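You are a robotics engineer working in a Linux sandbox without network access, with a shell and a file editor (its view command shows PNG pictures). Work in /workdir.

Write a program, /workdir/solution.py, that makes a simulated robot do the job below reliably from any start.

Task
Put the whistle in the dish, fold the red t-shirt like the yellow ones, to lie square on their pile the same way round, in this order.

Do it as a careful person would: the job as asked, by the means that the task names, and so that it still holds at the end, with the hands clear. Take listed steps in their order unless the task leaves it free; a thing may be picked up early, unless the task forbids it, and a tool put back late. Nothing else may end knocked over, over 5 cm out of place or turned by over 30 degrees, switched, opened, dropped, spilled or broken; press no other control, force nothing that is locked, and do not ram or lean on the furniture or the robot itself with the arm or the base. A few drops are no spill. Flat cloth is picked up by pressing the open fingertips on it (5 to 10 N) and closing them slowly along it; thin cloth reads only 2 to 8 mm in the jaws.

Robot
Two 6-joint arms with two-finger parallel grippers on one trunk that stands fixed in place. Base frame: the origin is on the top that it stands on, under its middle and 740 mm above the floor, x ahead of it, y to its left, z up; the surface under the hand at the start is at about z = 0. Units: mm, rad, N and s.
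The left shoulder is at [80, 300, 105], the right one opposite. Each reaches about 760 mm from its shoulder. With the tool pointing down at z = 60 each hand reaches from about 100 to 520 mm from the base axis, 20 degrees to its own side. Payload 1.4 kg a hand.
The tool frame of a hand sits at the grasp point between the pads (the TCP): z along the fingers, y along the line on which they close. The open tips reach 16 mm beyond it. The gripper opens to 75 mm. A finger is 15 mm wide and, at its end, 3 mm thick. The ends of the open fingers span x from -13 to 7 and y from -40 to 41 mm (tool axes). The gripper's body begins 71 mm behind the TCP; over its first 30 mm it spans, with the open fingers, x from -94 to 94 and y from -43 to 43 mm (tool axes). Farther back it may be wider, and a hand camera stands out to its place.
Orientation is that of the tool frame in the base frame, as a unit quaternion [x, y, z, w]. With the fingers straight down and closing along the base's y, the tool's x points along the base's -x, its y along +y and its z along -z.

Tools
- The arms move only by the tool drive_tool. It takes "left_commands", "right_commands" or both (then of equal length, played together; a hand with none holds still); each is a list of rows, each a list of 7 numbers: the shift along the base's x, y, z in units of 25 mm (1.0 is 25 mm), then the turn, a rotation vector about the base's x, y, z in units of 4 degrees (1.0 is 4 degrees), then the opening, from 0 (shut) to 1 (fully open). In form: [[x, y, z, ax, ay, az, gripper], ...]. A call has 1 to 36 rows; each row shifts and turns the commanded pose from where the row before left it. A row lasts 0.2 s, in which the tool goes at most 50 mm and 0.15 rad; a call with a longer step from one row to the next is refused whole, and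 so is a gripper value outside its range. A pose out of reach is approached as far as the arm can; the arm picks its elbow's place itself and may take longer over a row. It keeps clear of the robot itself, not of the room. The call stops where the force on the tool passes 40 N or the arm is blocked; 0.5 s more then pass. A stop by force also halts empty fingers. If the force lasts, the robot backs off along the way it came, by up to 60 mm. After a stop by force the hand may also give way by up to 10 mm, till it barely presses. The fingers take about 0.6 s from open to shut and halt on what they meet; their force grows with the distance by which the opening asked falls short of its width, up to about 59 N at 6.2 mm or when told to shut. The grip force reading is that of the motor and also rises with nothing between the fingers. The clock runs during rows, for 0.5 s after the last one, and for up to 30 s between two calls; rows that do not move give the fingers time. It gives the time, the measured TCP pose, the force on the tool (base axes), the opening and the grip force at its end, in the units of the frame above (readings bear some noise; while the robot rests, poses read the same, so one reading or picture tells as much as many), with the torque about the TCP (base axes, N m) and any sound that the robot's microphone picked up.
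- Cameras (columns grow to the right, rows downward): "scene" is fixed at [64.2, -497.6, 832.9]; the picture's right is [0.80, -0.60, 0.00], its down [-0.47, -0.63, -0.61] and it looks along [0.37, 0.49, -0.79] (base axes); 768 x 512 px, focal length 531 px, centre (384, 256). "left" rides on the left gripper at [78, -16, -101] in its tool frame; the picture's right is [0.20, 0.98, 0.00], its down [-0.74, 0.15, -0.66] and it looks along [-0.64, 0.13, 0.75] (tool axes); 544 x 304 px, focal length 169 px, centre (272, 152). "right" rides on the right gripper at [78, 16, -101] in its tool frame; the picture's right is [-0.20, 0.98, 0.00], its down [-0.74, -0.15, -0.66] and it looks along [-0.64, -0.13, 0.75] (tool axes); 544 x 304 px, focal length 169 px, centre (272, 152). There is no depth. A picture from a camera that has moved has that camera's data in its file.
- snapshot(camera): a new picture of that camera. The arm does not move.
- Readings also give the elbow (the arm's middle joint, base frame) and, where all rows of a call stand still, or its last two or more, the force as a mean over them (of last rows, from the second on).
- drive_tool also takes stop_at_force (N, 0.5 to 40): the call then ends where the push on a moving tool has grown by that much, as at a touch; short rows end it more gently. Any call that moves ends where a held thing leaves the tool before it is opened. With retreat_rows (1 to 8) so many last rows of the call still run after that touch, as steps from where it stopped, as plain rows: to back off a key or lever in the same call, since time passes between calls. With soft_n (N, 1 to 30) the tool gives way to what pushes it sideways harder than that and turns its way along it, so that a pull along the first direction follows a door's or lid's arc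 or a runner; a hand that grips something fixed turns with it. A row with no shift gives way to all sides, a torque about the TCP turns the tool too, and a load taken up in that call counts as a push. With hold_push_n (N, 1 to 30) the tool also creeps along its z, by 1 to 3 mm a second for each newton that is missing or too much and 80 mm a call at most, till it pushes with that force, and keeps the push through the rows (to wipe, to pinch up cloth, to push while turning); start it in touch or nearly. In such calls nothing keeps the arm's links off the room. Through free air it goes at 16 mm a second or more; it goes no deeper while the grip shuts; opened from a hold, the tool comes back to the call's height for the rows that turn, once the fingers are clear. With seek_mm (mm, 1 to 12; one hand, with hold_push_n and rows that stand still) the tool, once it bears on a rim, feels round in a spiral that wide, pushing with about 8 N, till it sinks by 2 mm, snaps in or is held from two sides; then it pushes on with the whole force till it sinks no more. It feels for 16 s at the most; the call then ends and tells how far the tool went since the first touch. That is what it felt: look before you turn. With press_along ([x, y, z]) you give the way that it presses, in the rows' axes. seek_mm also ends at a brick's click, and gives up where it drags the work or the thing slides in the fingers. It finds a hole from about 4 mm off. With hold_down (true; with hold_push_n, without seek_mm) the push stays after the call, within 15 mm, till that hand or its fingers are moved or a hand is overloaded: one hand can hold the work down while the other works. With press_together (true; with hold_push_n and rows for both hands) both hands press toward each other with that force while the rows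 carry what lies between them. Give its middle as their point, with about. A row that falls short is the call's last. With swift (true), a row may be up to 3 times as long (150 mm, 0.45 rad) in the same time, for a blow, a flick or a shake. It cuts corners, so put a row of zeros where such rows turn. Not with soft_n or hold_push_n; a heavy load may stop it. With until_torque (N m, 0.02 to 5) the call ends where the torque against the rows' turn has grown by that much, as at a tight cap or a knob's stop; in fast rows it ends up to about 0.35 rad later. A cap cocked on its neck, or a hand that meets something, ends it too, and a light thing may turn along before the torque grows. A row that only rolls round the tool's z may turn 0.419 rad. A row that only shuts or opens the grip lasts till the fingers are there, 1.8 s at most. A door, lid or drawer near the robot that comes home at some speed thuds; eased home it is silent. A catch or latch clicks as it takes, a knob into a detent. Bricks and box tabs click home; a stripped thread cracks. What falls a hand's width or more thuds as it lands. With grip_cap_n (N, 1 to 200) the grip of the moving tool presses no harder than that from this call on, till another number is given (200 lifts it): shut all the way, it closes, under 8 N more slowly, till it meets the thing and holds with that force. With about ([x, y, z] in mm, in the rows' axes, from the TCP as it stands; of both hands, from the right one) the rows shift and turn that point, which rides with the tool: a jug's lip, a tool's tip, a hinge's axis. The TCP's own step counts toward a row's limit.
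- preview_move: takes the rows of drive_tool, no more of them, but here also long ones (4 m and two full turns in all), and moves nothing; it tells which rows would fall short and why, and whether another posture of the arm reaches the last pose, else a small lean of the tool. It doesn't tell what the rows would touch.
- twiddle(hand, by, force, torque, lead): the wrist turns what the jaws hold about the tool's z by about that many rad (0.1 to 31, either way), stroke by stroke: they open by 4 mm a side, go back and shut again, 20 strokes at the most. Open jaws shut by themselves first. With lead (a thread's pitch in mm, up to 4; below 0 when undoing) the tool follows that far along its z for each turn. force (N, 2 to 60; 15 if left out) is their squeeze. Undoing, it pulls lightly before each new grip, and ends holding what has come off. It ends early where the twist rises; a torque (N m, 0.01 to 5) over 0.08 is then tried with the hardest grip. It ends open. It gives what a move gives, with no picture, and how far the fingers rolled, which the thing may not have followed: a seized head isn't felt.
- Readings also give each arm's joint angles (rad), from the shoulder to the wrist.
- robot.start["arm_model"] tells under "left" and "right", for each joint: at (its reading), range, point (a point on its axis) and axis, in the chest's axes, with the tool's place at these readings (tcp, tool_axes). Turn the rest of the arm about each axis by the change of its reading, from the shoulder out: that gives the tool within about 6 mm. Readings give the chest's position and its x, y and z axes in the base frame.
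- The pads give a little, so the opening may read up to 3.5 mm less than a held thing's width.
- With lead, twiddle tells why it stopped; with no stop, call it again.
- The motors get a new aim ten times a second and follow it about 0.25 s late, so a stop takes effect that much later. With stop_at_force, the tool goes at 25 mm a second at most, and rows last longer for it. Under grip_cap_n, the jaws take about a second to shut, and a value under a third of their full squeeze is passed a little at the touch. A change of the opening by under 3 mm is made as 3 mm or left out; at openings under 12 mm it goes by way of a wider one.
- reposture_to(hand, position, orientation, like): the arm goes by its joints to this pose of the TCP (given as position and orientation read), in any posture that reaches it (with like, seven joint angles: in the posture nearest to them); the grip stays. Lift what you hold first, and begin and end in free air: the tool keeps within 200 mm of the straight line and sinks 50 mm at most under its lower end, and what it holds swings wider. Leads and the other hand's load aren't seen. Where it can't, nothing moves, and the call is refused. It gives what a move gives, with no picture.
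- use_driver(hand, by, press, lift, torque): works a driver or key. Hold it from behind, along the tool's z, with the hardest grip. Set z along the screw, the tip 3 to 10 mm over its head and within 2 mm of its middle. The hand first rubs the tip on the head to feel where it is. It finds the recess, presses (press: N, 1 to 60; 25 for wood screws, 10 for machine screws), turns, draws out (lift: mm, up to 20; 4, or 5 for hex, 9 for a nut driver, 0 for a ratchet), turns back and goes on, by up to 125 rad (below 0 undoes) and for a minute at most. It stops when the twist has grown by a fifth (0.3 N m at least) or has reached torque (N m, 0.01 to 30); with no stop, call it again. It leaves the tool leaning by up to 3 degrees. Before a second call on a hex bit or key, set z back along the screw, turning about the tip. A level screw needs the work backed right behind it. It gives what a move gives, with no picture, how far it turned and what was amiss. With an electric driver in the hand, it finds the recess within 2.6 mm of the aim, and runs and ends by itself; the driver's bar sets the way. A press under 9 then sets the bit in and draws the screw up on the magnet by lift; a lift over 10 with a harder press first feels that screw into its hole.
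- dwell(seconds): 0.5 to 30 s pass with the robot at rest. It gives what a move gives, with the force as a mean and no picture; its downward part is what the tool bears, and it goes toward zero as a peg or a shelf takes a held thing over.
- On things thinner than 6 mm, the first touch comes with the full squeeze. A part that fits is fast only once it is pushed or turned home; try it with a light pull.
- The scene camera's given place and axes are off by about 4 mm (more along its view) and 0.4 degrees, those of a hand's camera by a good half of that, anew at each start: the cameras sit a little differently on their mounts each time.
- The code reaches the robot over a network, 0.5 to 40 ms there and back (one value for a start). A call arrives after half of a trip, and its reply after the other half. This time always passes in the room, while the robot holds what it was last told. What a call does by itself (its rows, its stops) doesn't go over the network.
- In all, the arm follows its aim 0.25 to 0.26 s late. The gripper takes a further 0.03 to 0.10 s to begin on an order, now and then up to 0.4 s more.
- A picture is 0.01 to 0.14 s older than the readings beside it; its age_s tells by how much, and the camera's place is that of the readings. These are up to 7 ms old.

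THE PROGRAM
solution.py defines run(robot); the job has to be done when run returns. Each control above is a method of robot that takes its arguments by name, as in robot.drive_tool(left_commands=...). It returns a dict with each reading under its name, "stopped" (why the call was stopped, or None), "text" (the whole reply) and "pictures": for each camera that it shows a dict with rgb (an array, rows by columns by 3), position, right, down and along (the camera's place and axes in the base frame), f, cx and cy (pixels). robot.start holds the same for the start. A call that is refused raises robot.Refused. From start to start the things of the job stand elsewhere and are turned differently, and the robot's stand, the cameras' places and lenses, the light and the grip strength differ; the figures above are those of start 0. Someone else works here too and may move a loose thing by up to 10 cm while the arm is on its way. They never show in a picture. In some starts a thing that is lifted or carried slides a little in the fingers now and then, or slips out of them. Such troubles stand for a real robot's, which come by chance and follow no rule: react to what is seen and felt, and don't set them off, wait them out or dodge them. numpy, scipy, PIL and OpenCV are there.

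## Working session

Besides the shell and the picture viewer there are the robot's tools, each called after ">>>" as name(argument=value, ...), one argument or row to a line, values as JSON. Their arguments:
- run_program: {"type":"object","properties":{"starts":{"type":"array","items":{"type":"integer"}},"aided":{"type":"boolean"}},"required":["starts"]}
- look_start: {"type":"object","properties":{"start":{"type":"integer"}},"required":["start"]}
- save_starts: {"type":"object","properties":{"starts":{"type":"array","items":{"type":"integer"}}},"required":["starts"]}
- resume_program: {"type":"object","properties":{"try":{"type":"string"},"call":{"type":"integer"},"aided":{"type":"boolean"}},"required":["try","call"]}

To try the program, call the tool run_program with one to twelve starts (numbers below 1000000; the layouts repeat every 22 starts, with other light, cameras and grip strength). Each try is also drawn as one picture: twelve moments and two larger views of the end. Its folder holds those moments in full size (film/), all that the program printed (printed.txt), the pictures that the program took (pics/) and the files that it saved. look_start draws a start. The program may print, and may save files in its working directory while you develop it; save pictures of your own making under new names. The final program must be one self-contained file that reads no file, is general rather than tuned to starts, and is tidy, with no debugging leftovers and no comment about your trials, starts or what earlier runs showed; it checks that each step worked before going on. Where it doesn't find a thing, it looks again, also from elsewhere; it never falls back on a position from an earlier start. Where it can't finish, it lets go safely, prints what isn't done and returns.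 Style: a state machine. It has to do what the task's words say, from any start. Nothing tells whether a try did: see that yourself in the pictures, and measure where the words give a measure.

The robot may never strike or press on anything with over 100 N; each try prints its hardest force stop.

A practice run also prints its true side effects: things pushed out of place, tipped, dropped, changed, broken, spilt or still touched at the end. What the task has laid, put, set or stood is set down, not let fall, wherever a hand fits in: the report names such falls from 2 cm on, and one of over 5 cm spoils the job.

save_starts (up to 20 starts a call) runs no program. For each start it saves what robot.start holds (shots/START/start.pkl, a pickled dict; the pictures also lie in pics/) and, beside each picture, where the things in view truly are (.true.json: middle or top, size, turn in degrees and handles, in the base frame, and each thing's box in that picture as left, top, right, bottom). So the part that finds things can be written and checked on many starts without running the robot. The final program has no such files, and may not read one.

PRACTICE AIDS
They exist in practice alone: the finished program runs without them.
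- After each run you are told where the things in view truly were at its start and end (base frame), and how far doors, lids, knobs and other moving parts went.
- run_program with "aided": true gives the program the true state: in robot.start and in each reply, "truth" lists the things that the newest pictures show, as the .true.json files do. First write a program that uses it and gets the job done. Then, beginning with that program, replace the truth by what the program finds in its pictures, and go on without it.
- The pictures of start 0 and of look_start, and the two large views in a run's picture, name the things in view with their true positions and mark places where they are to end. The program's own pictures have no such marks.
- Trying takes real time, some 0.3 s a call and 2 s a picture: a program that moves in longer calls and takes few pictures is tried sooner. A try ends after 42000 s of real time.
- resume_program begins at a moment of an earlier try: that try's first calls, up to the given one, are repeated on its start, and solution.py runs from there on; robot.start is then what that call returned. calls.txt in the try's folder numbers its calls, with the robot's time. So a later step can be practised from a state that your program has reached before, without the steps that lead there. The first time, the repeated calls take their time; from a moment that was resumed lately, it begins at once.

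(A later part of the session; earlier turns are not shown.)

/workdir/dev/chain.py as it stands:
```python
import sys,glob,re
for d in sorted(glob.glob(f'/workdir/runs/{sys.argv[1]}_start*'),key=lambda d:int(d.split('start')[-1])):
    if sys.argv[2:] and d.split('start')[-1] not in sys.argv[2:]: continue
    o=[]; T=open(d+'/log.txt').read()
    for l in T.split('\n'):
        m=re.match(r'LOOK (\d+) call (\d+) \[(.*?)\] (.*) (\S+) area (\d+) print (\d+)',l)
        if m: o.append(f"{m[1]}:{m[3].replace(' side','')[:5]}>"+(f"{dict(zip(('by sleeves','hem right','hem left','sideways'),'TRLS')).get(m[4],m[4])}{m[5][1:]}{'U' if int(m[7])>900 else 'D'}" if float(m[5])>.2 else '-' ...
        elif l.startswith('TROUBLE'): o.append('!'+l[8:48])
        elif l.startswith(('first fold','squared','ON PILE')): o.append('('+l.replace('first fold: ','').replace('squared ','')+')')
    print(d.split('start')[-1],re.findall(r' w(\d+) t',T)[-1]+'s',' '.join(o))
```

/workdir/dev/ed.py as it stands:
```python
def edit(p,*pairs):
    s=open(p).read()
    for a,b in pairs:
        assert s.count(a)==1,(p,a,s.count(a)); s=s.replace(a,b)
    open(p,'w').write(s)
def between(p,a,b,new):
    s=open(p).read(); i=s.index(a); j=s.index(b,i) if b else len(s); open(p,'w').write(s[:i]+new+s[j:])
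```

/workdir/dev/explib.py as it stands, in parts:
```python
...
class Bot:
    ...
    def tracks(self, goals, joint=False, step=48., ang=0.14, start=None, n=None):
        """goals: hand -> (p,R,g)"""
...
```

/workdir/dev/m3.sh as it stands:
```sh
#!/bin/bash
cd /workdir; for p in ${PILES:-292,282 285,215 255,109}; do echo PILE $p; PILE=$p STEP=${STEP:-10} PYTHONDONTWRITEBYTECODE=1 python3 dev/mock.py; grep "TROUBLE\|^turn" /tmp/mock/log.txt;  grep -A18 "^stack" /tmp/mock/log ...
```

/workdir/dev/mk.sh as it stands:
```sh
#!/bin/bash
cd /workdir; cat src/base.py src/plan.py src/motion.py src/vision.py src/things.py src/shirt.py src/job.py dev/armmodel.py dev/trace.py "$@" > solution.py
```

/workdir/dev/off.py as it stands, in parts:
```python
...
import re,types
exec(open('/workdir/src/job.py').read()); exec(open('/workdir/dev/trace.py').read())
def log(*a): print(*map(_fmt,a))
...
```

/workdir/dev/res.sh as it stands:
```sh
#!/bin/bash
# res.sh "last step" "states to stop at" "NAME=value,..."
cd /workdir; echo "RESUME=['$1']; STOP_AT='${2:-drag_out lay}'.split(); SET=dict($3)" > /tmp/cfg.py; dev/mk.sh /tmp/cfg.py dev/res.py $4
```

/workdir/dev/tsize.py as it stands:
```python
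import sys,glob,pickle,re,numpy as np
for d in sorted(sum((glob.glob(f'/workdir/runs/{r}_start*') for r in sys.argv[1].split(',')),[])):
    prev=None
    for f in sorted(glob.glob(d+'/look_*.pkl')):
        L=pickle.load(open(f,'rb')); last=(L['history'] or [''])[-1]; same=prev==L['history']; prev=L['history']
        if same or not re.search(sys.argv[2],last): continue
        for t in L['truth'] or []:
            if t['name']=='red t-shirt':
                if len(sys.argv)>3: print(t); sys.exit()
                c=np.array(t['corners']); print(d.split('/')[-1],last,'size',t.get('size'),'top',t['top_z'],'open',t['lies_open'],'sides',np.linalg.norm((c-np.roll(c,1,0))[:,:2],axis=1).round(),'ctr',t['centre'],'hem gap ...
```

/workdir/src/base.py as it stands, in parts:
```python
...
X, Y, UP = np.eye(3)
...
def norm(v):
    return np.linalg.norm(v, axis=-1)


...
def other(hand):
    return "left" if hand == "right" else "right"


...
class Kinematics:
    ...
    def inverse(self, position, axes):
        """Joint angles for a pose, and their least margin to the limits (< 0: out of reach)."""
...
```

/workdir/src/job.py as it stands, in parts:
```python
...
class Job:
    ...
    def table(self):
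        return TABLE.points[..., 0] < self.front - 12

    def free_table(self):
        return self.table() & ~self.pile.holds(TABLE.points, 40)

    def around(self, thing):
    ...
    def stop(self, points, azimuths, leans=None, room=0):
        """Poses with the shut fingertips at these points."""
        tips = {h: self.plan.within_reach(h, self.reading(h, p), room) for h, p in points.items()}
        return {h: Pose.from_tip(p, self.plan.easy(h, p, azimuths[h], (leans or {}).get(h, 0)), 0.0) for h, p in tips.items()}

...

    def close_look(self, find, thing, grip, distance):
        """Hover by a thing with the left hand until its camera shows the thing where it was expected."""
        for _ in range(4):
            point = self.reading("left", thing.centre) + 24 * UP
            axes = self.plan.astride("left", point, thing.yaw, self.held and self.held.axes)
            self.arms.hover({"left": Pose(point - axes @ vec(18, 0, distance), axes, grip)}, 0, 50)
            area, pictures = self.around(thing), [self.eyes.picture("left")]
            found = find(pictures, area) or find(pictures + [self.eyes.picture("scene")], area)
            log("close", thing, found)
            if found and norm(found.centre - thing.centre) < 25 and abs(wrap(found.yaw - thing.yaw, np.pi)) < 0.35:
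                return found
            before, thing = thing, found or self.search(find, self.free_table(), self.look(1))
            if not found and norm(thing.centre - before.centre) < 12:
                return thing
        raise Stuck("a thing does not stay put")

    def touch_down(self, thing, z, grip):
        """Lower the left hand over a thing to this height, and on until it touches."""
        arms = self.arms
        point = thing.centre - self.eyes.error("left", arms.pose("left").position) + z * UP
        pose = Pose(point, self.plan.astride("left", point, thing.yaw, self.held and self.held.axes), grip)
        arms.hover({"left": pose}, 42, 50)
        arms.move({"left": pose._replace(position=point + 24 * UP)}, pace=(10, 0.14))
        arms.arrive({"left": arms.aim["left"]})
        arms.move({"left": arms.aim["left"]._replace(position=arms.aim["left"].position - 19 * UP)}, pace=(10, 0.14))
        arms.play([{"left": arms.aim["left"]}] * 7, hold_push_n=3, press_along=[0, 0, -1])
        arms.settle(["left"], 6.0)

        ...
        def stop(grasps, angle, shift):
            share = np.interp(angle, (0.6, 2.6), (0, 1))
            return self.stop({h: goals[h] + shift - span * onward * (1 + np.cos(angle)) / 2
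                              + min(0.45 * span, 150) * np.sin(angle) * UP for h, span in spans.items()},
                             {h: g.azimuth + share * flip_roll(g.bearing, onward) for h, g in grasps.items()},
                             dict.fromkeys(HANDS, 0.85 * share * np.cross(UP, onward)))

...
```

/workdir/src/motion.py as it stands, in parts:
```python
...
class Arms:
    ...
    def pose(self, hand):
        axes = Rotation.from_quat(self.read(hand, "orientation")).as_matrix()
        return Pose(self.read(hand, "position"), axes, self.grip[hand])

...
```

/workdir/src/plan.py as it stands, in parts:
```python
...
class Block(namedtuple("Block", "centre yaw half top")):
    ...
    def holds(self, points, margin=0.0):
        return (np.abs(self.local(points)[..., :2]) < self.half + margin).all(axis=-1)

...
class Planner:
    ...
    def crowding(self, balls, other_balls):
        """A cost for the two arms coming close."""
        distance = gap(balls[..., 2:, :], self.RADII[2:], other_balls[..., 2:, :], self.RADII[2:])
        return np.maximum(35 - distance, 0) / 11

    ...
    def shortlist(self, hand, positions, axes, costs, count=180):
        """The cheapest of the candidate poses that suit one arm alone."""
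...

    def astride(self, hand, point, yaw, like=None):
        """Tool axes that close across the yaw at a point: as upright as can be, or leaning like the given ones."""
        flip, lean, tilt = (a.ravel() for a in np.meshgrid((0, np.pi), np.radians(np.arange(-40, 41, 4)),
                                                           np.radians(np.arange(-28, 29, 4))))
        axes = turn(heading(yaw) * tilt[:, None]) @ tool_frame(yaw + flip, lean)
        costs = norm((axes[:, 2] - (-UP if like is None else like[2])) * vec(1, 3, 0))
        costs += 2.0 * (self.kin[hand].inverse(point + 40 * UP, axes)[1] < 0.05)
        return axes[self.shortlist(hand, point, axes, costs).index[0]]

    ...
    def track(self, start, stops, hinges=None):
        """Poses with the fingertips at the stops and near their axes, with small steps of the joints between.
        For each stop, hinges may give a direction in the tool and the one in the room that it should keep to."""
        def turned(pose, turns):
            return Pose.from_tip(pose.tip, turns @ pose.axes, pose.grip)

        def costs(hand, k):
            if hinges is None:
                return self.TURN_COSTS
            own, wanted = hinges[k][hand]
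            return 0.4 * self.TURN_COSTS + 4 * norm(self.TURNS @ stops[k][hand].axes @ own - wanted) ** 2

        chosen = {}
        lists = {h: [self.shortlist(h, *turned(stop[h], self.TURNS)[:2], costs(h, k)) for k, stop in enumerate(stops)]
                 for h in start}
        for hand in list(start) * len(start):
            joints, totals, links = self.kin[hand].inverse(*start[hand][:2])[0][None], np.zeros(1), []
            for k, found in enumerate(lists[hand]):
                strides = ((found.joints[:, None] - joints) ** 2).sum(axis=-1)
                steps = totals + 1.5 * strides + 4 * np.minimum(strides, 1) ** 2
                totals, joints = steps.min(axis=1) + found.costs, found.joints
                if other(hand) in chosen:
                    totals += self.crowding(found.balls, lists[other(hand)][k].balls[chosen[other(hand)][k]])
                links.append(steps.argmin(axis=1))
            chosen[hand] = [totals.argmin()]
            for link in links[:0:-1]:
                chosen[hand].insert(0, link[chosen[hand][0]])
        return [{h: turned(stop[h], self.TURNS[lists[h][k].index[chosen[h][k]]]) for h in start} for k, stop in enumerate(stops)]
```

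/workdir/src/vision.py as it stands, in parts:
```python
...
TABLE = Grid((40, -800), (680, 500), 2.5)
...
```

```bash
cd /workdir && ls -d runs/043* && for k in 132 133; do echo == $k; awk '/STATE pick_whistle/{c++} c>=1' runs/043_start$k/log.txt | head -24 | cut -c1-200; done
```

```text
runs/043_start132
runs/043_start133
runs/043_start134
runs/043_start135
runs/043_start136
runs/043_start138
runs/043_start141
runs/043_start142
runs/043_start144
runs/043_start146
runs/043_start152
runs/043_start153
== 132
STATE pick_whistle
[14] w27 t11.9 | l [494, 165, 120] F[1, -1, 1] w49.0 g0 
[15] snap 11 left 
[16] snap 12 scene {own_corners:[[420,-312,36],[419,-369,1],[364,-412,1],[396,-258,15]] neck:[337,-343,2] lies_open:0.20 top_z:85}
close <475,147 72d 53x23> <474,144 74d 59x20>
[17] w30 t13.2 | l [484, 144, 61] F[-1, 0, 0] w49.0 g0 
[18] w31 t14.3 | l [487, 142, 42] F[-1, 1, 1] w49.0 g0 
[19] w32 t15.2 | l [486, 143, 25] F[0, 0, 4] w49.0 g0 
[20] w34 t17.2 | l [486, 143, 25] F[0, 0, 4] w49.0 g0 
[21] w35 t17.9 | l [486, 143, 25] F[-2, 1, -1] w49.0 g0 
[22] w38 t21.5 | l [484, 143, 25] F[0, 1, 0] w0.0 g29 
[23] w40 t23.9 | l [485, 141, 103] F[4, 0, 1] w48.6 g0 
TROUBLE the whistle is not in the jaws @
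STATE find_whistle
[24] w41 t25.4 | l [440, 337, 387] F[-1, 0, -4] w29.1 g0 | r [356, -199, 322] F[0, 1, -2] w23.0 g0 
[25] snap 13 scene {own_corners:[[420,-312,36],[419,-369,1],[364,-412,1],[396,-258,15]] neck:[337,-343,2] lies_open:0.20 top_z:85}
[26] snap 14 left 
[27] snap 15 right 
whistle <472,147 70d 51x22> dish <507,244 10d 102x73>
STATE pick_whistle
[28] w48 t30.4 | l [470, 126, 131] F[2, -2, 0] w49.2 g0 
[29] snap 16 left 
close <472,147 70d 51x22> <471,148 63d 53x22>
[30] w52 t33.7 | l [473, 169, 52] F[-4, 0, -2] w49.2 g0 
== 133
STATE pick_whistle
[14] w22 t12.7 | l [506, 156, 118] F[-2, 0, 0] w48.5 g0 
[15] snap 11 left 
close <496,160 -63d 54x26> <495,162 -63d 53x25>
[16] w25 t14.0 | l [509, 160, 64] F[2, 0, 1] w48.5 g0 
[17] w26 t15.1 | l [508, 158, 38] F[2, 0, 0] w48.5 g0 
[18] w27 t16.0 | l [509, 157, 19] F[2, 0, 1] w48.5 g0 
[19] w29 t18.0 | l [509, 157, 18] F[2, 0, 5] w48.4 g0 
[20] w29 t18.7 | l [507, 158, 21] F[-2, 0, -1] w48.5 g0 
[21] w32 t22.0 | l [507, 158, 21] F[-2, 1, -1] w0.0 g41 
[22] w33 t24.3 | l [505, 161, 100] F[-1, 1, -1] w49.2 g0 
TROUBLE the whistle is not in the jaws @
STATE find_whistle
[23] w36 t27.1 | l [441, 337, 392] F[2, 1, 4] w22.2 g0 | r [356, -197, 324] F[0, -1, 0] w22.6 g0 
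[24] snap 12 scene {own_corners:[[316,-274,36],[340,-325,1],[311,-388,1],[270,-237,15]] neck:[256,-339,2] lies_open:0.20 top_z:85}
[25] snap 13 left 
[26] snap 14 right 
whistle <549,223 -72d 52x25> dish <506,312 -85d 104x73>
STATE pick_whistle
[27] w41 t29.8 | l [545, 235, 121] F[2, 0, 0] w49.2 g0 
[28] snap 15 left 
close <549,223 -72d 52x25> <547,219 -72d 55x22>
[29] w43 t31.0 | l [556, 225, 56] F[0, 0, 0] w49.2 g0 
[30] w44 t31.9 | l [554, 222, 35] F[-3, 0, -1] w49.2 g0 
```

```bash
cd /workdir && python3 dev/tsize.py 043 'second' ; python3 dev/chain.py 043 | cut -c1-260
```

```text
043_start133 second side size None top 32.0 open 0.49 sides [431. 134. 412. 150.] ctr [232.0, -230.0, 8.0] hem gap 39.0
043_start134 second side size None top 31.0 open 0.5 sides [413. 157. 399. 170.] ctr [222.0, -236.0, 8.0] hem gap 88.0
043_start135 second side size None top 33.0 open 0.52 sides [427. 142. 410. 181.] ctr [238.0, -254.0, 9.0] hem gap 111.0
043_start138 second side size None top 40.0 open 0.48 sides [408. 137. 416. 152.] ctr [240.0, -240.0, 9.0] hem gap 42.0
043_start141 second side size None top 34.0 open 0.56 sides [404. 169. 397. 189.] ctr [248.0, -286.0, 8.0] hem gap 145.0
043_start142 second side size None top 30.0 open 0.52 sides [171. 409. 173. 386.] ctr [238.0, -271.0, 9.0] hem gap 151.0
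043_start144 second side size None top 40.0 open 0.52 sides [169. 435. 140. 398.] ctr [241.0, -239.0, 8.0] hem gap 87.0
043_start146 second side size None top 37.0 open 0.53 sides [415. 154. 404. 164.] ctr [236.0, -229.0, 8.0] hem gap 81.0
043_start152 second side size None top 41.0 open 0.51 sides [419. 135. 426. 163.] ctr [229.0, -251.0, 8.0] hem gap 72.0
043_start153 second side size None top 35.0 open 0.51 sides [177. 400. 165. 419.] ctr [245.0, -239.0, 8.0] hem gap 64.0
132 4621s !the whistle is not in the jaws @ 1:>- 2:drag>- 3:ends>L.67D 4:side>S.53U 5:diago>L.67D !a hand is empty @grasp>take>check_hold 6:diago>L.66D !a hand is empty @grasp>take>check_hold 7:diago>L.66D 8:side>S.48U 9:diago>L.34D 10:drag>L.29U 11:ends>L.38U
133 4352s !the whistle is not in the jaws @ 1:>- 2:drag>L.21U !a hand is empty @grasp>take>check_hold 3:drag>L.23U 4:drag>- 5:ends>R.76U 6:sleev>T.86D 7:diago>L.64D 8:side>S.86D 9:side>S.88U 10:first>S.86D (collar 77 hem 240 108638) 11:secon>- (<227,-220 83d 4
134 3607s 1:>- 2:drag>- 3:drag>- 4:ends>T.79D 5:diago>L.74D 6:side>S.82D 7:side>S.86U 8:first>S.78D (collar 82 hem 231 108000) 9:secon>- (<225,-227 85d 429x179> [7.86,2.56] 0.98) 10:half>- (<237,-95 90d 226x196> [9.50,2.00] 0.94) (ON PILE <308,263 -18d 227x216
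135 3955s 1:>- 2:drag>- 3:drag>L.41D 4:ends>L.72D 5:side>L.59D 6:side>R.25D 7:drag>- 8:ends>L.81D 9:side>S.86U 10:first>S.72D (collar 83 hem 214 104744) 11:secon>- (<238,-245 83d 415x190> [16.46,4.63] 0.97) 12:half>- (<250,-168 81d 250x212> [10.60,4.02] 0.91) 
136 4312s 1:>- 2:drag>L.28D 3:ends>L.70D 4:side>S.57U 5:diago>L.88D 6:side>S.62U 7:diago>L.89D 8:side>S.73U 9:diago>L.86D 10:side>S.71U 11:diago>L.75D 12:side>S.83U 13:first>S.47D (collar 83 hem 228 93175) 14:side>L.61U
138 3912s 1:>- 2:drag>- 3:drag>- 4:ends>L.41D 5:drag>L.34D 6:ends>R.87D 7:sleev>T.83D 8:diago>L.87D 9:side>S.84D 10:side>S.83D 11:first>S.85D (collar 74 hem 245 106281) 12:secon>- (<239,-223 87d 415x173> [15.28,7.84] 0.96) 13:half>- (<227,-104 84d 247x194> [7.
141 3572s 1:>- 2:drag>- 3:drag>- 4:drag>R.31D 5:ends>L.81D 6:side>S.85U 7:first>S.78D (collar 92 hem 229 104594) 8:secon>S.32D (<245,-283 82d 414x206> [11.37,8.13] 0.96) 9:drag>- 10:drag>- 11:drag>- 12:drag>- 13:drag>- 14:drag>-
142 3996s !a place is out of reach @close_look>astr 1:>- 2:drag>- 3:drag>- 4:drag>- 5:drag>- 6:drag>- 7:ends>L.87U 8:side>S.79D 9:side>S.73U 10:diago>L.79D 11:side>S.87U 12:first>S.70D (collar 74 hem 240 101275) 13:secon>- (<244,-260 90d 411x198> [14.50,12.00]
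144 4319s 1:>- 2:drag>- 3:ends>- 4:drag>- 5:ends>R.72D 6:sleev>T.73U 7:diago>L.63D 8:side>S.85U 9:first>S.80D (collar 81 hem 241 108750) 10:secon>- (<228,-229 88d 423x186> [10.74,2.41] 0.95) 11:half>- (<254,-90 89d 218x206> [7.92,10.82] 0.95) (ON PILE <299,212
146 4084s 1:>- 2:drag>- 3:ends>L.47D 4:side>L.24U 5:drag>- 6:ends>L.84D 7:side>S.78U 8:first>S.84D (collar 95 hem 245 111925) 9:secon>- (<244,-222 84d 423x193> [9.99,4.47] 0.96) 10:half>- (<260,-102 86d 217x207> [10.97,4.71] 0.96) (ON PILE <307,190 -7d 206x241
152 3856s 1:>- 2:drag>- 3:drag>- 4:ends>R.82U 5:sleev>T.84D 6:diago>L.70D 7:side>S.89D 8:side>S.89U 9:first>S.87D (collar 98 hem 235 109550) 10:secon>- (<236,-227 86d 420x182> [12.14,7.15] 0.97) 11:half>- (<233,-106 87d 235x211> [10.73,4.35] 0.93) (ON PILE <32
153 3222s 1:>- 2:drag>- 3:ends>R.33D 4:drag>- 5:ends>L.76D 6:side>S.87D 7:side>S.87D 8:first>S.83D (collar 80 hem 245 108919) 9:secon>- (<248,-227 87d 421x179> [15.66,8.83] 0.98) 10:half>- (<249,-86 90d 224x203> [12.00,9.50] 0.95) (ON PILE <289,281 -14d 232x23
```

```bash
cd /workdir && cat > /tmp/e.py <<'EOF'
from ed import *
between('src/plan.py','        chosen = {}\n','        return [{h: turned(stop[h]','''        chosen, tracks = {}, {}
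        lists = {h: [self.shortlist(h, *turned(stop[h], self.TURNS)[:2], costs(h, k)) for k, stop in enumerate(stops)]
                 for h in start}
        for hand in list(start) * len(start):
            joints, totals, links = self.kin[hand].inverse(*start[hand][:2])[0][None], np.zeros(1), []
            balls, others = [self.balls(hand, joints)] + [found.balls for found in lists[hand]], tracks.get(other(hand))
            for k, found in enumerate(lists[hand]):
                strides = ((found.joints[:, None] - joints) ** 2).sum(axis=-1)
                steps = totals + 1.5 * strides + 4 * np.minimum(strides, 1) ** 2
                links.append(steps.argmin(axis=1))
                totals, joints = steps.min(axis=1) + found.costs, found.joints
                if others:
                    totals += np.maximum(self.crowding(found.balls, others[k + 1]),
                                         self.crowding((found.balls + balls[k][links[k]]) / 2, (others[k + 1] + others[k]) / 2))
            picks = [totals.argmin()]
            for link in links[::-1]:
                picks.insert(0, link[picks[0]])
            chosen[hand], tracks[hand] = picks[1:], [b[pick] for b, pick in zip(balls, picks)]
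''')
edit('src/plan.py',('''    def astride(self, hand, point, yaw, like=None):
        """Tool axes that close across the yaw at a point: as upright as can be, or leaning like the given ones."""''','''    def astride(self, hand, point, yaw, now, like=None):
        """Tool axes that close across the yaw at a point, the same way round as now if that will do:
        as upright as can be, or leaning like the given ones."""'''),
('''        costs += 2.0 * (self.kin[hand].inverse(point + 40 * UP, axes)[1] < 0.05)
''','''        costs += 2.0 * (self.kin[hand].inverse(point + 40 * UP, axes)[1] < 0.05) + 0.15 * (axes[:, :, 1] @ now[:, 1] < 0)
'''))
edit('src/job.py',('self.plan.astride("left", point, thing.yaw, self.held and self.held.axes)\n','self.astride(point, thing)\n'),
('self.plan.astride("left", point, thing.yaw, self.held and self.held.axes), grip)','self.astride(point, thing), grip)'),
('''    def close_look(self''','''    def astride(self, point, thing):
        return self.plan.astride("left", point, thing.yaw, self.arms.pose("left").axes, self.held and self.held.axes)

    def close_look(self'''))
EOF
cat dev/ed.py; PYTHONPATH=dev python3 /tmp/e.py; sed -n 186,216p src/plan.py; dev/res.sh "second side" "" "" && PILES="285,185 292,282 282,235 255,109" STEP=10 L="1,5p;18,19p" dev/m3.sh; grep -n "TROUBLE" -B8 runs/043_start142/log.txt | head -20 | cut -c1-200
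```

```text
def edit(p,*pairs):
    s=open(p).read()
    for a,b in pairs:
        assert s.count(a)==1,(p,a,s.count(a)); s=s.replace(a,b)
    open(p,'w').write(s)
def between(p,a,b,new):
    s=open(p).read(); i=s.index(a); j=s.index(b,i) if b else len(s); open(p,'w').write(s[:i]+new+s[j:])

        def costs(hand, k):
            if hinges is None:
                return self.TURN_COSTS
            own, wanted = hinges[k][hand]
            return 0.4 * self.TURN_COSTS + 4 * norm(self.TURNS @ stops[k][hand].axes @ own - wanted) ** 2

        chosen, tracks = {}, {}
        lists = {h: [self.shortlist(h, *turned(stop[h], self.TURNS)[:2], costs(h, k)) for k, stop in enumerate(stops)]
                 for h in start}
        for hand in list(start) * len(start):
            joints, totals, links = self.kin[hand].inverse(*start[hand][:2])[0][None], np.zeros(1), []
            balls, others = [self.balls(hand, joints)] + [found.balls for found in lists[hand]], tracks.get(other(hand))
            for k, found in enumerate(lists[hand]):
                strides = ((found.joints[:, None] - joints) ** 2).sum(axis=-1)
                steps = totals + 1.5 * strides + 4 * np.minimum(strides, 1) ** 2
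                links.append(steps.argmin(axis=1))
                totals, joints = steps.min(axis=1) + found.costs, found.joints
                if others:
                    totals += np.maximum(self.crowding(found.balls, others[k + 1]),
                                         self.crowding((found.balls + balls[k][links[k]]) / 2, (others[k + 1] + others[k]) / 2))
            picks = [totals.argmin()]
            for link in links[::-1]:
                picks.insert(0, link[picks[0]])
            chosen[hand], tracks[hand] = picks[1:], [b[pick] for b, pick in zip(balls, picks)]
        return [{h: turned(stop[h], self.TURNS[lists[h][k].index[chosen[h][k]]]) for h in start} for k, stop in enumerate(stops)]
PILE 285,185
turn [[321,-29,0],[183,-22,-0]] {left:[310,-398,20] right:[150,-388,20]} [14.73,250,0] 1.47 0.02
stack [[311,6,0],[179,14,0]] 196 <284,180 0d 225x198> [363,180,70] 2.92 0
      l [300,28,10] z[0.10,-0.20,-1] y[-0.40,0.90,-0.20] r [164,35,12] z[0.30,-0.10,-1] y[-0.60,0.80,-0.30]
      l [313,1,55] z[0,-0.20,-1] y[-0.30,0.90,-0.20] r [177,9,55] z[0.30,-0.10,-0.90] y[-0.70,0.60,-0.30]
      l [312,-18,124] z[-0.10,-0.30,-0.90] y[-0.60,0.80,-0.20] r [176,-10,124] z[0.50,0.20,-0.80] y[-0.60,0.80,-0.20]
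      l [310,-52,193] z[-0.10,-0.70,-0.70] y[-0.20,0.70,-0.70] r [174,-44,193] z[0.60,0.30,-0.70] y[-0.30,0.90,0.20]
      l [363,248,70] z[0,-0,-1] y[-0.90,0.50,-0] r [363,112,70] z[-0.10,0.60,-0.80] y[-0.60,0.60,0.50]
off hinge [[14,19],[37,13],[35,8],[13,7],[12,2],[20,0],[32,4],[41,4],[28,4],[28,7],[21,9],[19,10],[13,12],[13,11],[8,9],[1,16]]
PILE 292,282
MOCK step 11 call 58: arms 16 (row 4/28) pile 82 self 114
turn [[321,-29,0],[183,-22,-0]] {left:[310,-398,20] right:[150,-388,20]} [14.73,250,0] 1.47 0.02
stack [[311,6,0],[179,14,0]] 196 <290,279 0d 222x190> [369,278,70] 0.73 0.38
      l [304,30,10] z[-0.20,-0.30,-0.90] y[-0.30,0.90,-0.20] r [164,35,10] z[0.10,-0.20,-1] y[-0.60,0.80,-0.20]
      l [313,1,55] z[-0.20,-0.40,-0.90] y[-0.30,0.90,-0.30] r [177,9,55] z[0.20,-0.10,-1] y[-0.80,0.60,-0.20]
      l [312,-18,124] z[-0.20,-0.40,-0.90] y[-0.20,0.90,-0.40] r [176,-10,124] z[0.50,0,-0.90] y[-0.60,0.80,-0.30]
      l [310,-52,193] z[-0,-0.60,-0.80] y[0.30,0.70,-0.60] r [174,-44,193] z[0.50,0.20,-0.80] y[-0.20,1,0.10]
      l [370,346,70] z[-0.10,-0.20,-1] y[-0.90,0.40,0] r [369,210,70] z[-0.30,0.80,-0.50] y[-0.60,0.30,0.70]
off hinge [[11,18],[16,15],[11,7],[9,7],[9,9],[12,7],[12,4],[8,10],[30,22],[24,20],[20,18],[14,15],[9,18],[5,16],[1,23],[6,31]]
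PILE 282,235
turn [[321,-29,0],[183,-22,-0]] {left:[310,-398,20] right:[150,-388,20]} [14.75,251,0] 1.47 0.02
stack [[311,6,0],[179,14,0]] 196 <281,230 0d 225x192> [361,230,70] 0.73 0.58
      l [304,30,10] z[-0.20,-0.30,-0.90] y[-0.30,0.90,-0.20] r [164,35,10] z[0.10,-0.20,-1] y[-0.60,0.80,-0.20]
      l [313,1,55] z[-0.20,-0.40,-0.90] y[-0.30,0.90,-0.30] r [177,9,55] z[0.20,-0.10,-1] y[-0.80,0.60,-0.20]
      l [312,-18,124] z[-0.20,-0.40,-0.90] y[-0.20,0.90,-0.40] r [176,-10,124] z[0.50,0.20,-0.80] y[-0.60,0.80,-0.20]
      l [310,-52,193] z[-0.10,-0.50,-0.80] y[-0.10,0.80,-0.50] r [174,-44,193] z[0.60,0.30,-0.70] y[-0.30,0.90,0.20]
      l [361,298,70] z[-0.10,-0.20,-1] y[-0.90,0.40,0] r [360,162,70] z[-0.20,0.70,-0.70] y[-0.60,0.50,0.60]
off hinge [[11,18],[16,16],[15,11],[19,5],[9,2],[11,1],[14,5],[19,9],[11,19],[11,19],[15,7],[13,2],[9,10],[4,13],[2,17],[6,23]]
PILE 255,109
turn [[320,-59,0],[182,-50,-0]] {left:[309,-427,20] right:[150,-418,20]} [12.34,213,0] 2.00 1.08
stack [[311,-46,0],[179,-38,0]] 197 <256,100 0d 220x198> [337,100,70] 2.20 0.29
      l [300,-23,10] z[0.10,-0.20,-1] y[-0.40,0.90,-0.20] r [164,-17,12] z[0.40,-0,-0.90] y[-0.60,0.80,-0.30]
      l [313,-51,55] z[0,-0.20,-1] y[-0.30,0.90,-0.20] r [177,-43,55] z[0.60,-0,-0.80] y[-0.60,0.60,-0.40]
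      l [311,-70,125] z[-0.10,-0.50,-0.90] y[-0.20,0.90,-0.40] r [176,-62,125] z[0.60,0.20,-0.70] y[-0.60,0.80,-0.30]
      l [309,-104,194] z[0.10,-0.60,-0.80] y[0.30,0.80,-0.60] r [174,-96,194] z[0.70,0.30,-0.60] y[-0.30,0.90,0.20]
      l [337,168,70] z[0,0.20,-1] y[-0.90,0.40,0.10] r [337,32,70] z[-0.20,0.70,-0.70] y[-0.60,0.50,0.60]
off hinge [[14,15],[31,13],[23,7],[9,6],[5,3],[9,1],[22,3],[50,2],[48,5],[62,7],[45,7],[24,7],[10,14],[9,5],[7,2],[10,7]]
11-pile <288,125 6d 222x191> front 597 INBOARD 37 ARC 100
12-STATE find_whistle
13-[10] w17 t8.8 | l [436, 338, 388] F[-1, 1, 2] w22.4 g0 | r [353, -199, 325] F[-1, 1, -1] w22.4 g0 
14-[11] snap 8 scene {own_corners:[[346,-376,36],[364,-431,1],[326,-489,1],[306,-333,15]] neck:[278,-433,2] lies_open:0.20 top_z:85}
15-[12] snap 9 left 
16-[13] snap 10 right 
17-whistle <258,-774 -90d 55x28> dish <518,220 81d 102x71>
18-STATE pick_whistle
19:TROUBLE a place is out of reach @close_look>astride>shortlist left [248,-777,24] [[0.30,0.80,0.60],[0.90,0,-0.50],[-0.40,0.60,-0.70]]
```

```bash
cd /workdir && cat > /tmp/e.py <<'EOF'
from ed import *
edit('src/job.py',('''        return self.table() & ~self.pile.holds(TABLE.points, 40)
''','''        """The table beside the pile, as far as the left hand reaches."""
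        return self.table() & ~self.pile.holds(TABLE.points, 40) & (norm(TABLE.points - self.plan.kin["left"].base) < 700)
'''))
EOF
PYTHONPATH=dev python3 /tmp/e.py; dev/res.sh "second side" "" "" && time PYTHONDONTWRITEBYTECODE=1 python3 dev/mock.py; grep "STATE\|TROUBLE" /tmp/mock/log.txt | tr '\n' ' '; rm -rf dev/old/src_053; cp -r src dev/old/src_053
```

```text
STATE survey STATE find_whistle STATE pick_whistle STATE place_whistle STATE find_whistle STATE inspect STATE drag_out STATE inspect STATE drag_out STATE inspect STATE lay STATE inspect STATE lay STATE inspect STATE lay STATE inspect STATE lay STATE inspect STATE lay STATE inspect STATE lay STATE inspect STATE fold_second_side STATE inspect STATE fold_in_half STATE inspect STATE stack STATE check_pile STATE find_whistle 
real	1m36.860s
user	1m11.227s
sys	0m1.492s
```

>>> run_program(
  starts=[154,157,158,160,162,163,164,165,167,169,171,174],
  aided=true,
)

```text
start 154: the program ran to its end; ended at 520 s after 335 calls; force stops 0; side effects: none; picture: runs/053_start154/film.png
truly, at the start (base frame, mm): whistle middle [472.0, 152.0, 11.0], turned 66.0 degrees; dish top [505.0, 248.0, 4.0], turned -170.0 degrees; red t-shirt middle [394.0, -366.0, 28.0], its own corners (two of the hem, then the upper outer ends) [[420.0, -312.0, 36.0], [419.0, -369.0, 1.0], [364.0, -412.0, 1.0], [396.0, -258.0, 15.0]], the middle of its top edge [337.0, -343.0, 2.0], 20% lying open; folded yellow t-shirt middle [282.0, 242.0, 39.0], turned 86.0 degrees; folded yellow t-shirt middle [279.0, 248.0, 18.0], turned 86.0 degrees; dish middle [505.0, 248.0, 9.0], turned -170.0 degrees; laundry board middle [281.0, 244.0, 4.0], turned 86.0 degrees
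truly, at the end (base frame, mm): whistle middle [510.0, 245.0, 15.0], turned 7.0 degrees; dish top [505.0, 248.0, 4.0], turned -170.0 degrees; red t-shirt middle [214.0, -222.0, 7.0], its own corners (two of the hem, then the upper outer ends) [[105.0, 25.0, 8.0], [330.0, -182.0, 16.0], [114.0, -466.0, 19.0], [408.0, -112.0, 6.0]], the middle of its top edge [300.0, -353.0, 2.0], 60% lying open; folded yellow t-shirt middle [282.0, 242.0, 39.0], turned 86.0 degrees
truly, parts that move: bedside lamp switch slides from 0 (shut) to 2 (open) mm: -0 at the start, -0 to -0 on the way, -0 at the end
Not done: the red t-shirt does not lie neatly folded on the pile.

start 157: the program ran to its end; ended at 518 s after 337 calls; force stops 0; side effects: none; picture: runs/053_start157/film.png
truly, at the start (base frame, mm): whistle middle [435.0, 11.0, 11.0], turned 66.0 degrees; dish top [466.0, 142.0, 4.0], turned 92.0 degrees; red t-shirt middle [318.0, -468.0, 28.0], its own corners (two of the hem, then the upper outer ends) [[312.0, -408.0, 36.0], [341.0, -457.0, 1.0], [317.0, -523.0, 1.0], [263.0, -375.0, 15.0]], the middle of its top edge [258.0, -478.0, 2.0], 20% lying open; dish middle [466.0, 142.0, 9.0], turned 92.0 degrees; folded yellow t-shirt middle [262.0, 121.0, 39.0], turned 92.0 degrees; folded yellow t-shirt middle [256.0, 123.0, 18.0], turned 91.0 degrees; laundry board middle [261.0, 123.0, 4.0], turned 92.0 degrees
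truly, at the end (base frame, mm): whistle middle [471.0, 142.0, 15.0], turned 91.0 degrees; dish top [466.0, 141.0, 4.0], turned 92.0 degrees; red t-shirt middle [231.0, -265.0, 7.0], its own corners (two of the hem, then the upper outer ends) [[72.0, -58.0, 11.0], [345.0, -50.0, 11.0], [449.0, -392.0, 7.0], [247.0, -340.0, 8.0]], the middle of its top edge [194.0, -447.0, 6.0], 71% lying open
truly, parts that move: bedside lamp switch slides from 0 (shut) to 2 (open) mm: -0 at the start, -0 to -0 on the way, -0 at the end
Not done: the red t-shirt does not lie neatly folded on the pile.

start 158: the program ran to its end; ended at 427 s after 268 calls; force stops 0; side effects: none; picture: runs/053_start158/film.png
truly, at the start (base frame, mm): whistle middle [488.0, 130.0, 11.0], turned 105.0 degrees; dish top [506.0, 265.0, 4.0], turned -18.0 degrees; red t-shirt middle [401.0, -391.0, 28.0], its own corners (two of the hem, then the upper outer ends) [[405.0, -331.0, 36.0], [426.0, -384.0, 1.0], [391.0, -445.0, 1.0], [363.0, -290.0, 15.0]], the middle of its top edge [341.0, -391.0, 2.0], 20% lying open; dish middle [506.0, 265.0, 9.0], turned -18.0 degrees; folded yellow t-shirt middle [289.0, 207.0, 39.0], turned 91.0 degrees; folded yellow t-shirt middle [285.0, 209.0, 18.0], turned 90.0 degrees; laundry board middle [288.0, 208.0, 4.0], turned 91.0 degrees
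truly, at the end (base frame, mm): whistle middle [510.0, 262.0, 15.0], turned 160.0 degrees; dish top [506.0, 265.0, 4.0], turned -18.0 degrees; red t-shirt middle [282.0, -191.0, 6.0], its own corners (two of the hem, then the upper outer ends) [[148.0, 33.0, 25.0], [410.0, 29.0, 8.0], [499.0, -315.0, 5.0], [269.0, -286.0, 7.0]], the middle of its top edge [254.0, -380.0, 2.0], 74% lying open; folded yellow t-shirt middle [290.0, 206.0, 39.0], turned 92.0 degrees
truly, parts that move: bedside lamp switch slides from 0 (shut) to 2 (open) mm: -0 at the start, -0 to -0 on the way, -0 at the end
Not done: the red t-shirt does not lie neatly folded on the pile.

start 160: the program ran to its end; ended at 394 s after 271 calls; force stops 0; side effects: none; picture: runs/053_start160/film.png
truly, at the start (base frame, mm): whistle middle [499.0, 132.0, 11.0], turned 83.0 degrees; dish top [516.0, 255.0, 4.0], turned 113.0 degrees; red t-shirt middle [355.0, -298.0, 28.0], its own corners (two of the hem, then the upper outer ends) [[345.0, -239.0, 36.0], [377.0, -286.0, 1.0], [357.0, -352.0, 1.0], [295.0, -209.0, 15.0]], the middle of its top edge [296.0, -312.0, 2.0], 20% lying open; folded yellow t-shirt middle [288.0, 255.0, 39.0], turned 92.0 degrees; folded yellow t-shirt middle [282.0, 256.0, 18.0], turned 92.0 degrees; laundry board middle [286.0, 256.0, 4.0], turned 92.0 degrees; dish middle [516.0, 255.0, 9.0], turned 113.0 degrees
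truly, at the end (base frame, mm): whistle middle [517.0, 254.0, 15.0], turned 112.0 degrees; dish top [516.0, 255.0, 4.0], turned 113.0 degrees; red t-shirt middle [292.0, 269.0, 56.0], its own corners (two of the hem, then the upper outer ends) [[198.0, 139.0, 22.0], [298.0, 346.0, 49.0], [250.0, 346.0, 42.0], [221.0, 258.0, 54.0]], the middle of its top edge [175.0, 282.0, 51.0], 36% lying open; folded yellow t-shirt middle [289.0, 254.0, 39.0], turned 94.0 degrees
Not done: the red t-shirt does not lie neatly folded on the pile.

start 162: the program ran to its end; ended at 278 s after 199 calls; force stops 0; side effects: none; picture: runs/053_start162/film.png
truly, at the start (base frame, mm): whistle middle [510.0, 130.0, 11.0], turned 76.0 degrees; dish top [491.0, 267.0, 4.0], turned -97.0 degrees; red t-shirt middle [363.0, -368.0, 28.0], its own corners (two of the hem, then the upper outer ends) [[357.0, -308.0, 36.0], [386.0, -357.0, 1.0], [361.0, -422.0, 1.0], [309.0, -275.0, 15.0]], the middle of its top edge [303.0, -378.0, 2.0], 20% lying open; dish middle [491.0, 267.0, 9.0], turned -97.0 degrees; folded yellow t-shirt middle [282.0, 194.0, 39.0], turned 79.0 degrees; folded yellow t-shirt middle [280.0, 204.0, 18.0], turned 79.0 degrees; laundry board middle [281.0, 196.0, 4.0], turned 79.0 degrees
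truly, at the end (base frame, mm): whistle middle [497.0, 268.0, 15.0], turned 83.0 degrees; dish top [491.0, 267.0, 4.0], turned -97.0 degrees; red t-shirt middle [289.0, 202.0, 62.0], its own corners (two of the hem, then the upper outer ends) [[183.0, 129.0, 51.0], [291.0, 289.0, 24.0], [238.0, 238.0, 51.0], [241.0, 211.0, 66.0]], the middle of its top edge [171.0, 233.0, 49.0], 32% lying open; folded yellow t-shirt middle [282.0, 194.0, 39.0], turned 80.0 degrees
truly, parts that move: bedside lamp switch slides from 0 (shut) to 2 (open) mm: -0 at the start, -0 to -0 on the way, -0 at the end
Not done: the red t-shirt does not lie neatly folded on the pile.

start 163: the program ran to its end; ended at 465 s after 307 calls; force stops 0; side effects: none; picture: runs/053_start163/film.png
truly, at the start (base frame, mm): whistle middle [445.0, 59.0, 11.0], turned 94.0 degrees; dish top [462.0, 223.0, 4.0], turned 87.0 degrees; red t-shirt middle [304.0, -411.0, 28.0], its own corners (two of the hem, then the upper outer ends) [[321.0, -353.0, 36.0], [330.0, -409.0, 1.0], [283.0, -461.0, 1.0], [288.0, -304.0, 15.0]], the middle of its top edge [245.0, -398.0, 2.0], 20% lying open; dish middle [462.0, 223.0, 9.0], turned 87.0 degrees; folded yellow t-shirt middle [255.0, 109.0, 39.0], turned 84.0 degrees; folded yellow t-shirt middle [253.0, 117.0, 18.0], turned 83.0 degrees; laundry board middle [254.0, 111.0, 4.0], turned 83.0 degrees
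truly, at the end (base frame, mm): whistle middle [467.0, 227.0, 15.0], turned 85.0 degrees; dish top [462.0, 223.0, 4.0], turned 87.0 degrees; red t-shirt middle [219.0, -312.0, 8.0], its own corners (two of the hem, then the upper outer ends) [[212.0, -339.0, 3.0], [134.0, -515.0, 12.0], [438.0, -423.0, 2.0], [127.0, -85.0, 12.0]], the middle of its top edge [329.0, -184.0, 2.0], 69% lying open
Not done: the red t-shirt does not lie neatly folded on the pile.

start 164: the program ran to its end; ended at 495 s after 347 calls; force stops 0; side effects: none; picture: runs/053_start164/film.png
truly, at the start (base frame, mm): whistle middle [526.0, 52.0, 11.0], turned 97.0 degrees; dish top [504.0, 218.0, 4.0], turned -99.0 degrees; red t-shirt middle [339.0, -436.0, 28.0], its own corners (two of the hem, then the upper outer ends) [[346.0, -376.0, 36.0], [364.0, -431.0, 1.0], [326.0, -489.0, 1.0], [306.0, -333.0, 15.0]], the middle of its top edge [278.0, -433.0, 2.0], 20% lying open; dish middle [504.0, 218.0, 9.0], turned -99.0 degrees; folded yellow t-shirt middle [281.0, 125.0, 39.0], turned 100.0 degrees; folded yellow t-shirt middle [276.0, 122.0, 18.0], turned 99.0 degrees; laundry board middle [279.0, 126.0, 4.0], turned 99.0 degrees
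truly, at the end (base frame, mm): whistle middle [511.0, 213.0, 15.0], turned 83.0 degrees; dish top [504.0, 218.0, 4.0], turned -99.0 degrees; red t-shirt middle [289.0, 107.0, 61.0], its own corners (two of the hem, then the upper outer ends) [[240.0, 18.0, 32.0], [215.0, 193.0, 56.0], [203.0, 110.0, 51.0], [265.0, 104.0, 65.0]], the middle of its top edge [173.0, 53.0, 47.0], 31% lying open; folded yellow t-shirt middle [281.0, 125.0, 39.0], turned 100.0 degrees
truly, parts that move: bedside lamp switch slides from 0 (shut) to 2 (open) mm: -0 at the start, -0 to -0 on the way, -0 at the end
Not done: the red t-shirt does not lie neatly folded on the pile.

start 165: the program ran to its end; ended at 444 s after 285 calls; force stops 0; side effects: none; picture: runs/053_start165/film.png
truly, at the start (base frame, mm): whistle middle [512.0, 131.0, 11.0], turned 83.0 degrees; dish top [513.0, 259.0, 4.0], turned 98.0 degrees; red t-shirt middle [372.0, -365.0, 28.0], its own corners (two of the hem, then the upper outer ends) [[392.0, -308.0, 36.0], [398.0, -365.0, 1.0], [348.0, -414.0, 1.0], [363.0, -258.0, 15.0]], the middle of its top edge [314.0, -349.0, 2.0], 20% lying open; folded yellow t-shirt middle [304.0, 216.0, 39.0], turned 101.0 degrees; folded yellow t-shirt middle [299.0, 213.0, 18.0], turned 100.0 degrees; dish middle [513.0, 259.0, 9.0], turned 98.0 degrees; laundry board middle [303.0, 218.0, 4.0], turned 100.0 degrees
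truly, at the end (base frame, mm): whistle middle [516.0, 256.0, 15.0], turned 94.0 degrees; dish top [513.0, 259.0, 4.0], turned 98.0 degrees; red t-shirt middle [208.0, -229.0, 8.0], its own corners (two of the hem, then the upper outer ends) [[335.0, -206.0, 16.0], [129.0, 26.0, 10.0], [397.0, -117.0, 5.0], [92.0, -451.0, 17.0]], the middle of its top edge [288.0, -355.0, 3.0], 56% lying open; folded yellow t-shirt middle [304.0, 216.0, 39.0], turned 101.0 degrees
truly, parts that move: bedside lamp switch slides from 0 (shut) to 2 (open) mm: -0 at the start, -0 to -0 on the way, -0 at the end
Not done: the red t-shirt does not lie neatly folded on the pile.

start 167: the program ran to its end; ended at 423 s after 266 calls; force stops 0; side effects: ski tee is still touched; picture: runs/053_start167/film.png
truly, at the start (base frame, mm): whistle middle [522.0, 154.0, 11.0], turned 64.0 degrees; dish top [533.0, 294.0, 4.0], turned 86.0 degrees; red t-shirt middle [383.0, -329.0, 28.0], its own corners (two of the hem, then the upper outer ends) [[389.0, -269.0, 36.0], [408.0, -323.0, 1.0], [371.0, -382.0, 1.0], [349.0, -227.0, 15.0]], the middle of its top edge [322.0, -327.0, 2.0], 20% lying open; folded yellow t-shirt middle [309.0, 186.0, 39.0], turned 95.0 degrees; folded yellow t-shirt middle [303.0, 185.0, 18.0], turned 94.0 degrees; dish middle [533.0, 294.0, 9.0], turned 86.0 degrees; laundry board middle [308.0, 187.0, 4.0], turned 95.0 degrees
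truly, at the end (base frame, mm): whistle middle [539.0, 291.0, 15.0], turned 86.0 degrees; dish top [533.0, 294.0, 4.0], turned 86.0 degrees; red t-shirt middle [218.0, -242.0, 8.0], its own corners (two of the hem, then the upper outer ends) [[407.0, -409.0, 2.0], [421.0, -100.0, 13.0], [120.0, -7.0, 14.0], [132.0, -455.0, 22.0]], the middle of its top edge [100.0, -245.0, 2.0], 72% lying open; folded yellow t-shirt middle [309.0, 186.0, 39.0], turned 95.0 degrees; folded yellow t-shirt middle [303.0, 185.0, 18.0], turned 94.0 degrees
truly, parts that move: bedside lamp switch slides from 0 (shut) to 2 (open) mm: -0 at the start, -0 to -0 on the way, -0 at the end
Not done: the red t-shirt does not lie neatly folded on the pile.

start 169: the program ran to its end; ended at 312 s after 222 calls; force stops 0; side effects: none; picture: runs/053_start169/film.png
truly, at the start (base frame, mm): whistle middle [513.0, 160.0, 11.0], turned 110.0 degrees; dish top [523.0, 291.0, 4.0], turned 91.0 degrees; red t-shirt middle [409.0, -349.0, 28.0], its own corners (two of the hem, then the upper outer ends) [[401.0, -289.0, 36.0], [432.0, -337.0, 1.0], [409.0, -404.0, 1.0], [352.0, -258.0, 15.0]], the middle of its top edge [350.0, -361.0, 2.0], 20% lying open; dish middle [523.0, 291.0, 9.0], turned 91.0 degrees; folded yellow t-shirt middle [285.0, 182.0, 39.0], turned 83.0 degrees; folded yellow t-shirt middle [283.0, 191.0, 18.0], turned 82.0 degrees; laundry board middle [284.0, 183.0, 4.0], turned 82.0 degrees
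truly, at the end (base frame, mm): whistle middle [526.0, 286.0, 15.0], turned 89.0 degrees; dish top [523.0, 291.0, 4.0], turned 91.0 degrees; red t-shirt middle [295.0, 191.0, 61.0], its own corners (two of the hem, then the upper outer ends) [[173.0, 106.0, 33.0], [312.0, 250.0, 51.0], [256.0, 226.0, 68.0], [227.0, 206.0, 56.0]], the middle of its top edge [182.0, 254.0, 50.0], 33% lying open; folded yellow t-shirt middle [285.0, 182.0, 39.0], turned 83.0 degrees
truly, parts that move: bedside lamp switch slides from 0 (shut) to 2 (open) mm: -0 at the start, -0 to -0 on the way, -0 at the end
Not done: the red t-shirt does not lie neatly folded on the pile.

start 171: the program ran to its end; ended at 409 s after 270 calls; force stops 0; side effects: none; picture: runs/053_start171/film.png
truly, at the start (base frame, mm): whistle middle [532.0, 151.0, 11.0], turned 69.0 degrees; dish top [520.0, 258.0, 4.0], turned 89.0 degrees; red t-shirt middle [416.0, -367.0, 28.0], its own corners (two of the hem, then the upper outer ends) [[412.0, -307.0, 36.0], [439.0, -357.0, 1.0], [413.0, -421.0, 1.0], [365.0, -272.0, 15.0]], the middle of its top edge [356.0, -375.0, 2.0], 20% lying open; folded yellow t-shirt middle [299.0, 209.0, 39.0], turned 82.0 degrees; folded yellow t-shirt middle [297.0, 219.0, 18.0], turned 81.0 degrees; dish middle [520.0, 258.0, 9.0], turned 89.0 degrees; laundry board middle [298.0, 211.0, 4.0], turned 82.0 degrees
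truly, at the end (base frame, mm): whistle middle [522.0, 254.0, 15.0], turned 90.0 degrees; dish top [520.0, 258.0, 4.0], turned 89.0 degrees; red t-shirt middle [300.0, 213.0, 67.0], its own corners (two of the hem, then the upper outer ends) [[211.0, 119.0, 43.0], [295.0, 291.0, 51.0], [246.0, 235.0, 62.0], [250.0, 245.0, 82.0]], the middle of its top edge [181.0, 236.0, 44.0], 30% lying open; folded yellow t-shirt middle [299.0, 209.0, 39.0], turned 82.0 degrees
truly, parts that move: bedside lamp switch slides from 0 (shut) to 2 (open) mm: -0 at the start, -0 to -0 on the way, -0 at the end
Not done: the red t-shirt does not lie neatly folded on the pile.

start 174: the program ran to its end; ended at 443 s after 280 calls; force stops 0; side effects: ski tee is still touched; picture: runs/053_start174/film.png
truly, at the start (base frame, mm): whistle middle [525.0, 163.0, 11.0], turned 112.0 degrees; dish top [531.0, 320.0, 4.0], turned 90.0 degrees; red t-shirt middle [366.0, -228.0, 28.0], its own corners (two of the hem, then the upper outer ends) [[368.0, -168.0, 36.0], [391.0, -220.0, 1.0], [358.0, -282.0, 1.0], [324.0, -129.0, 15.0]], the middle of its top edge [306.0, -230.0, 2.0], 20% lying open; folded yellow t-shirt middle [309.0, 268.0, 39.0], turned 88.0 degrees; folded yellow t-shirt middle [306.0, 273.0, 18.0], turned 88.0 degrees; laundry board middle [308.0, 269.0, 4.0], turned 88.0 degrees; dish middle [531.0, 320.0, 9.0], turned 90.0 degrees
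truly, at the end (base frame, mm): whistle middle [533.0, 317.0, 15.0], turned 90.0 degrees; dish top [531.0, 320.0, 4.0], turned 90.0 degrees; red t-shirt middle [202.0, -210.0, 7.0], its own corners (two of the hem, then the upper outer ends) [[93.0, 29.0, 4.0], [274.0, -190.0, 2.0], [120.0, -412.0, 24.0], [412.0, -100.0, 5.0]], the middle of its top edge [298.0, -335.0, 2.0], 62% lying open; folded yellow t-shirt middle [309.0, 268.0, 39.0], turned 88.0 degrees
truly, parts that move: bedside lamp switch slides from 0 (shut) to 2 (open) mm: -0 at the start, -0 to -0 on the way, -0 at the end
Not done: the red t-shirt does not lie neatly folded on the pile.
```

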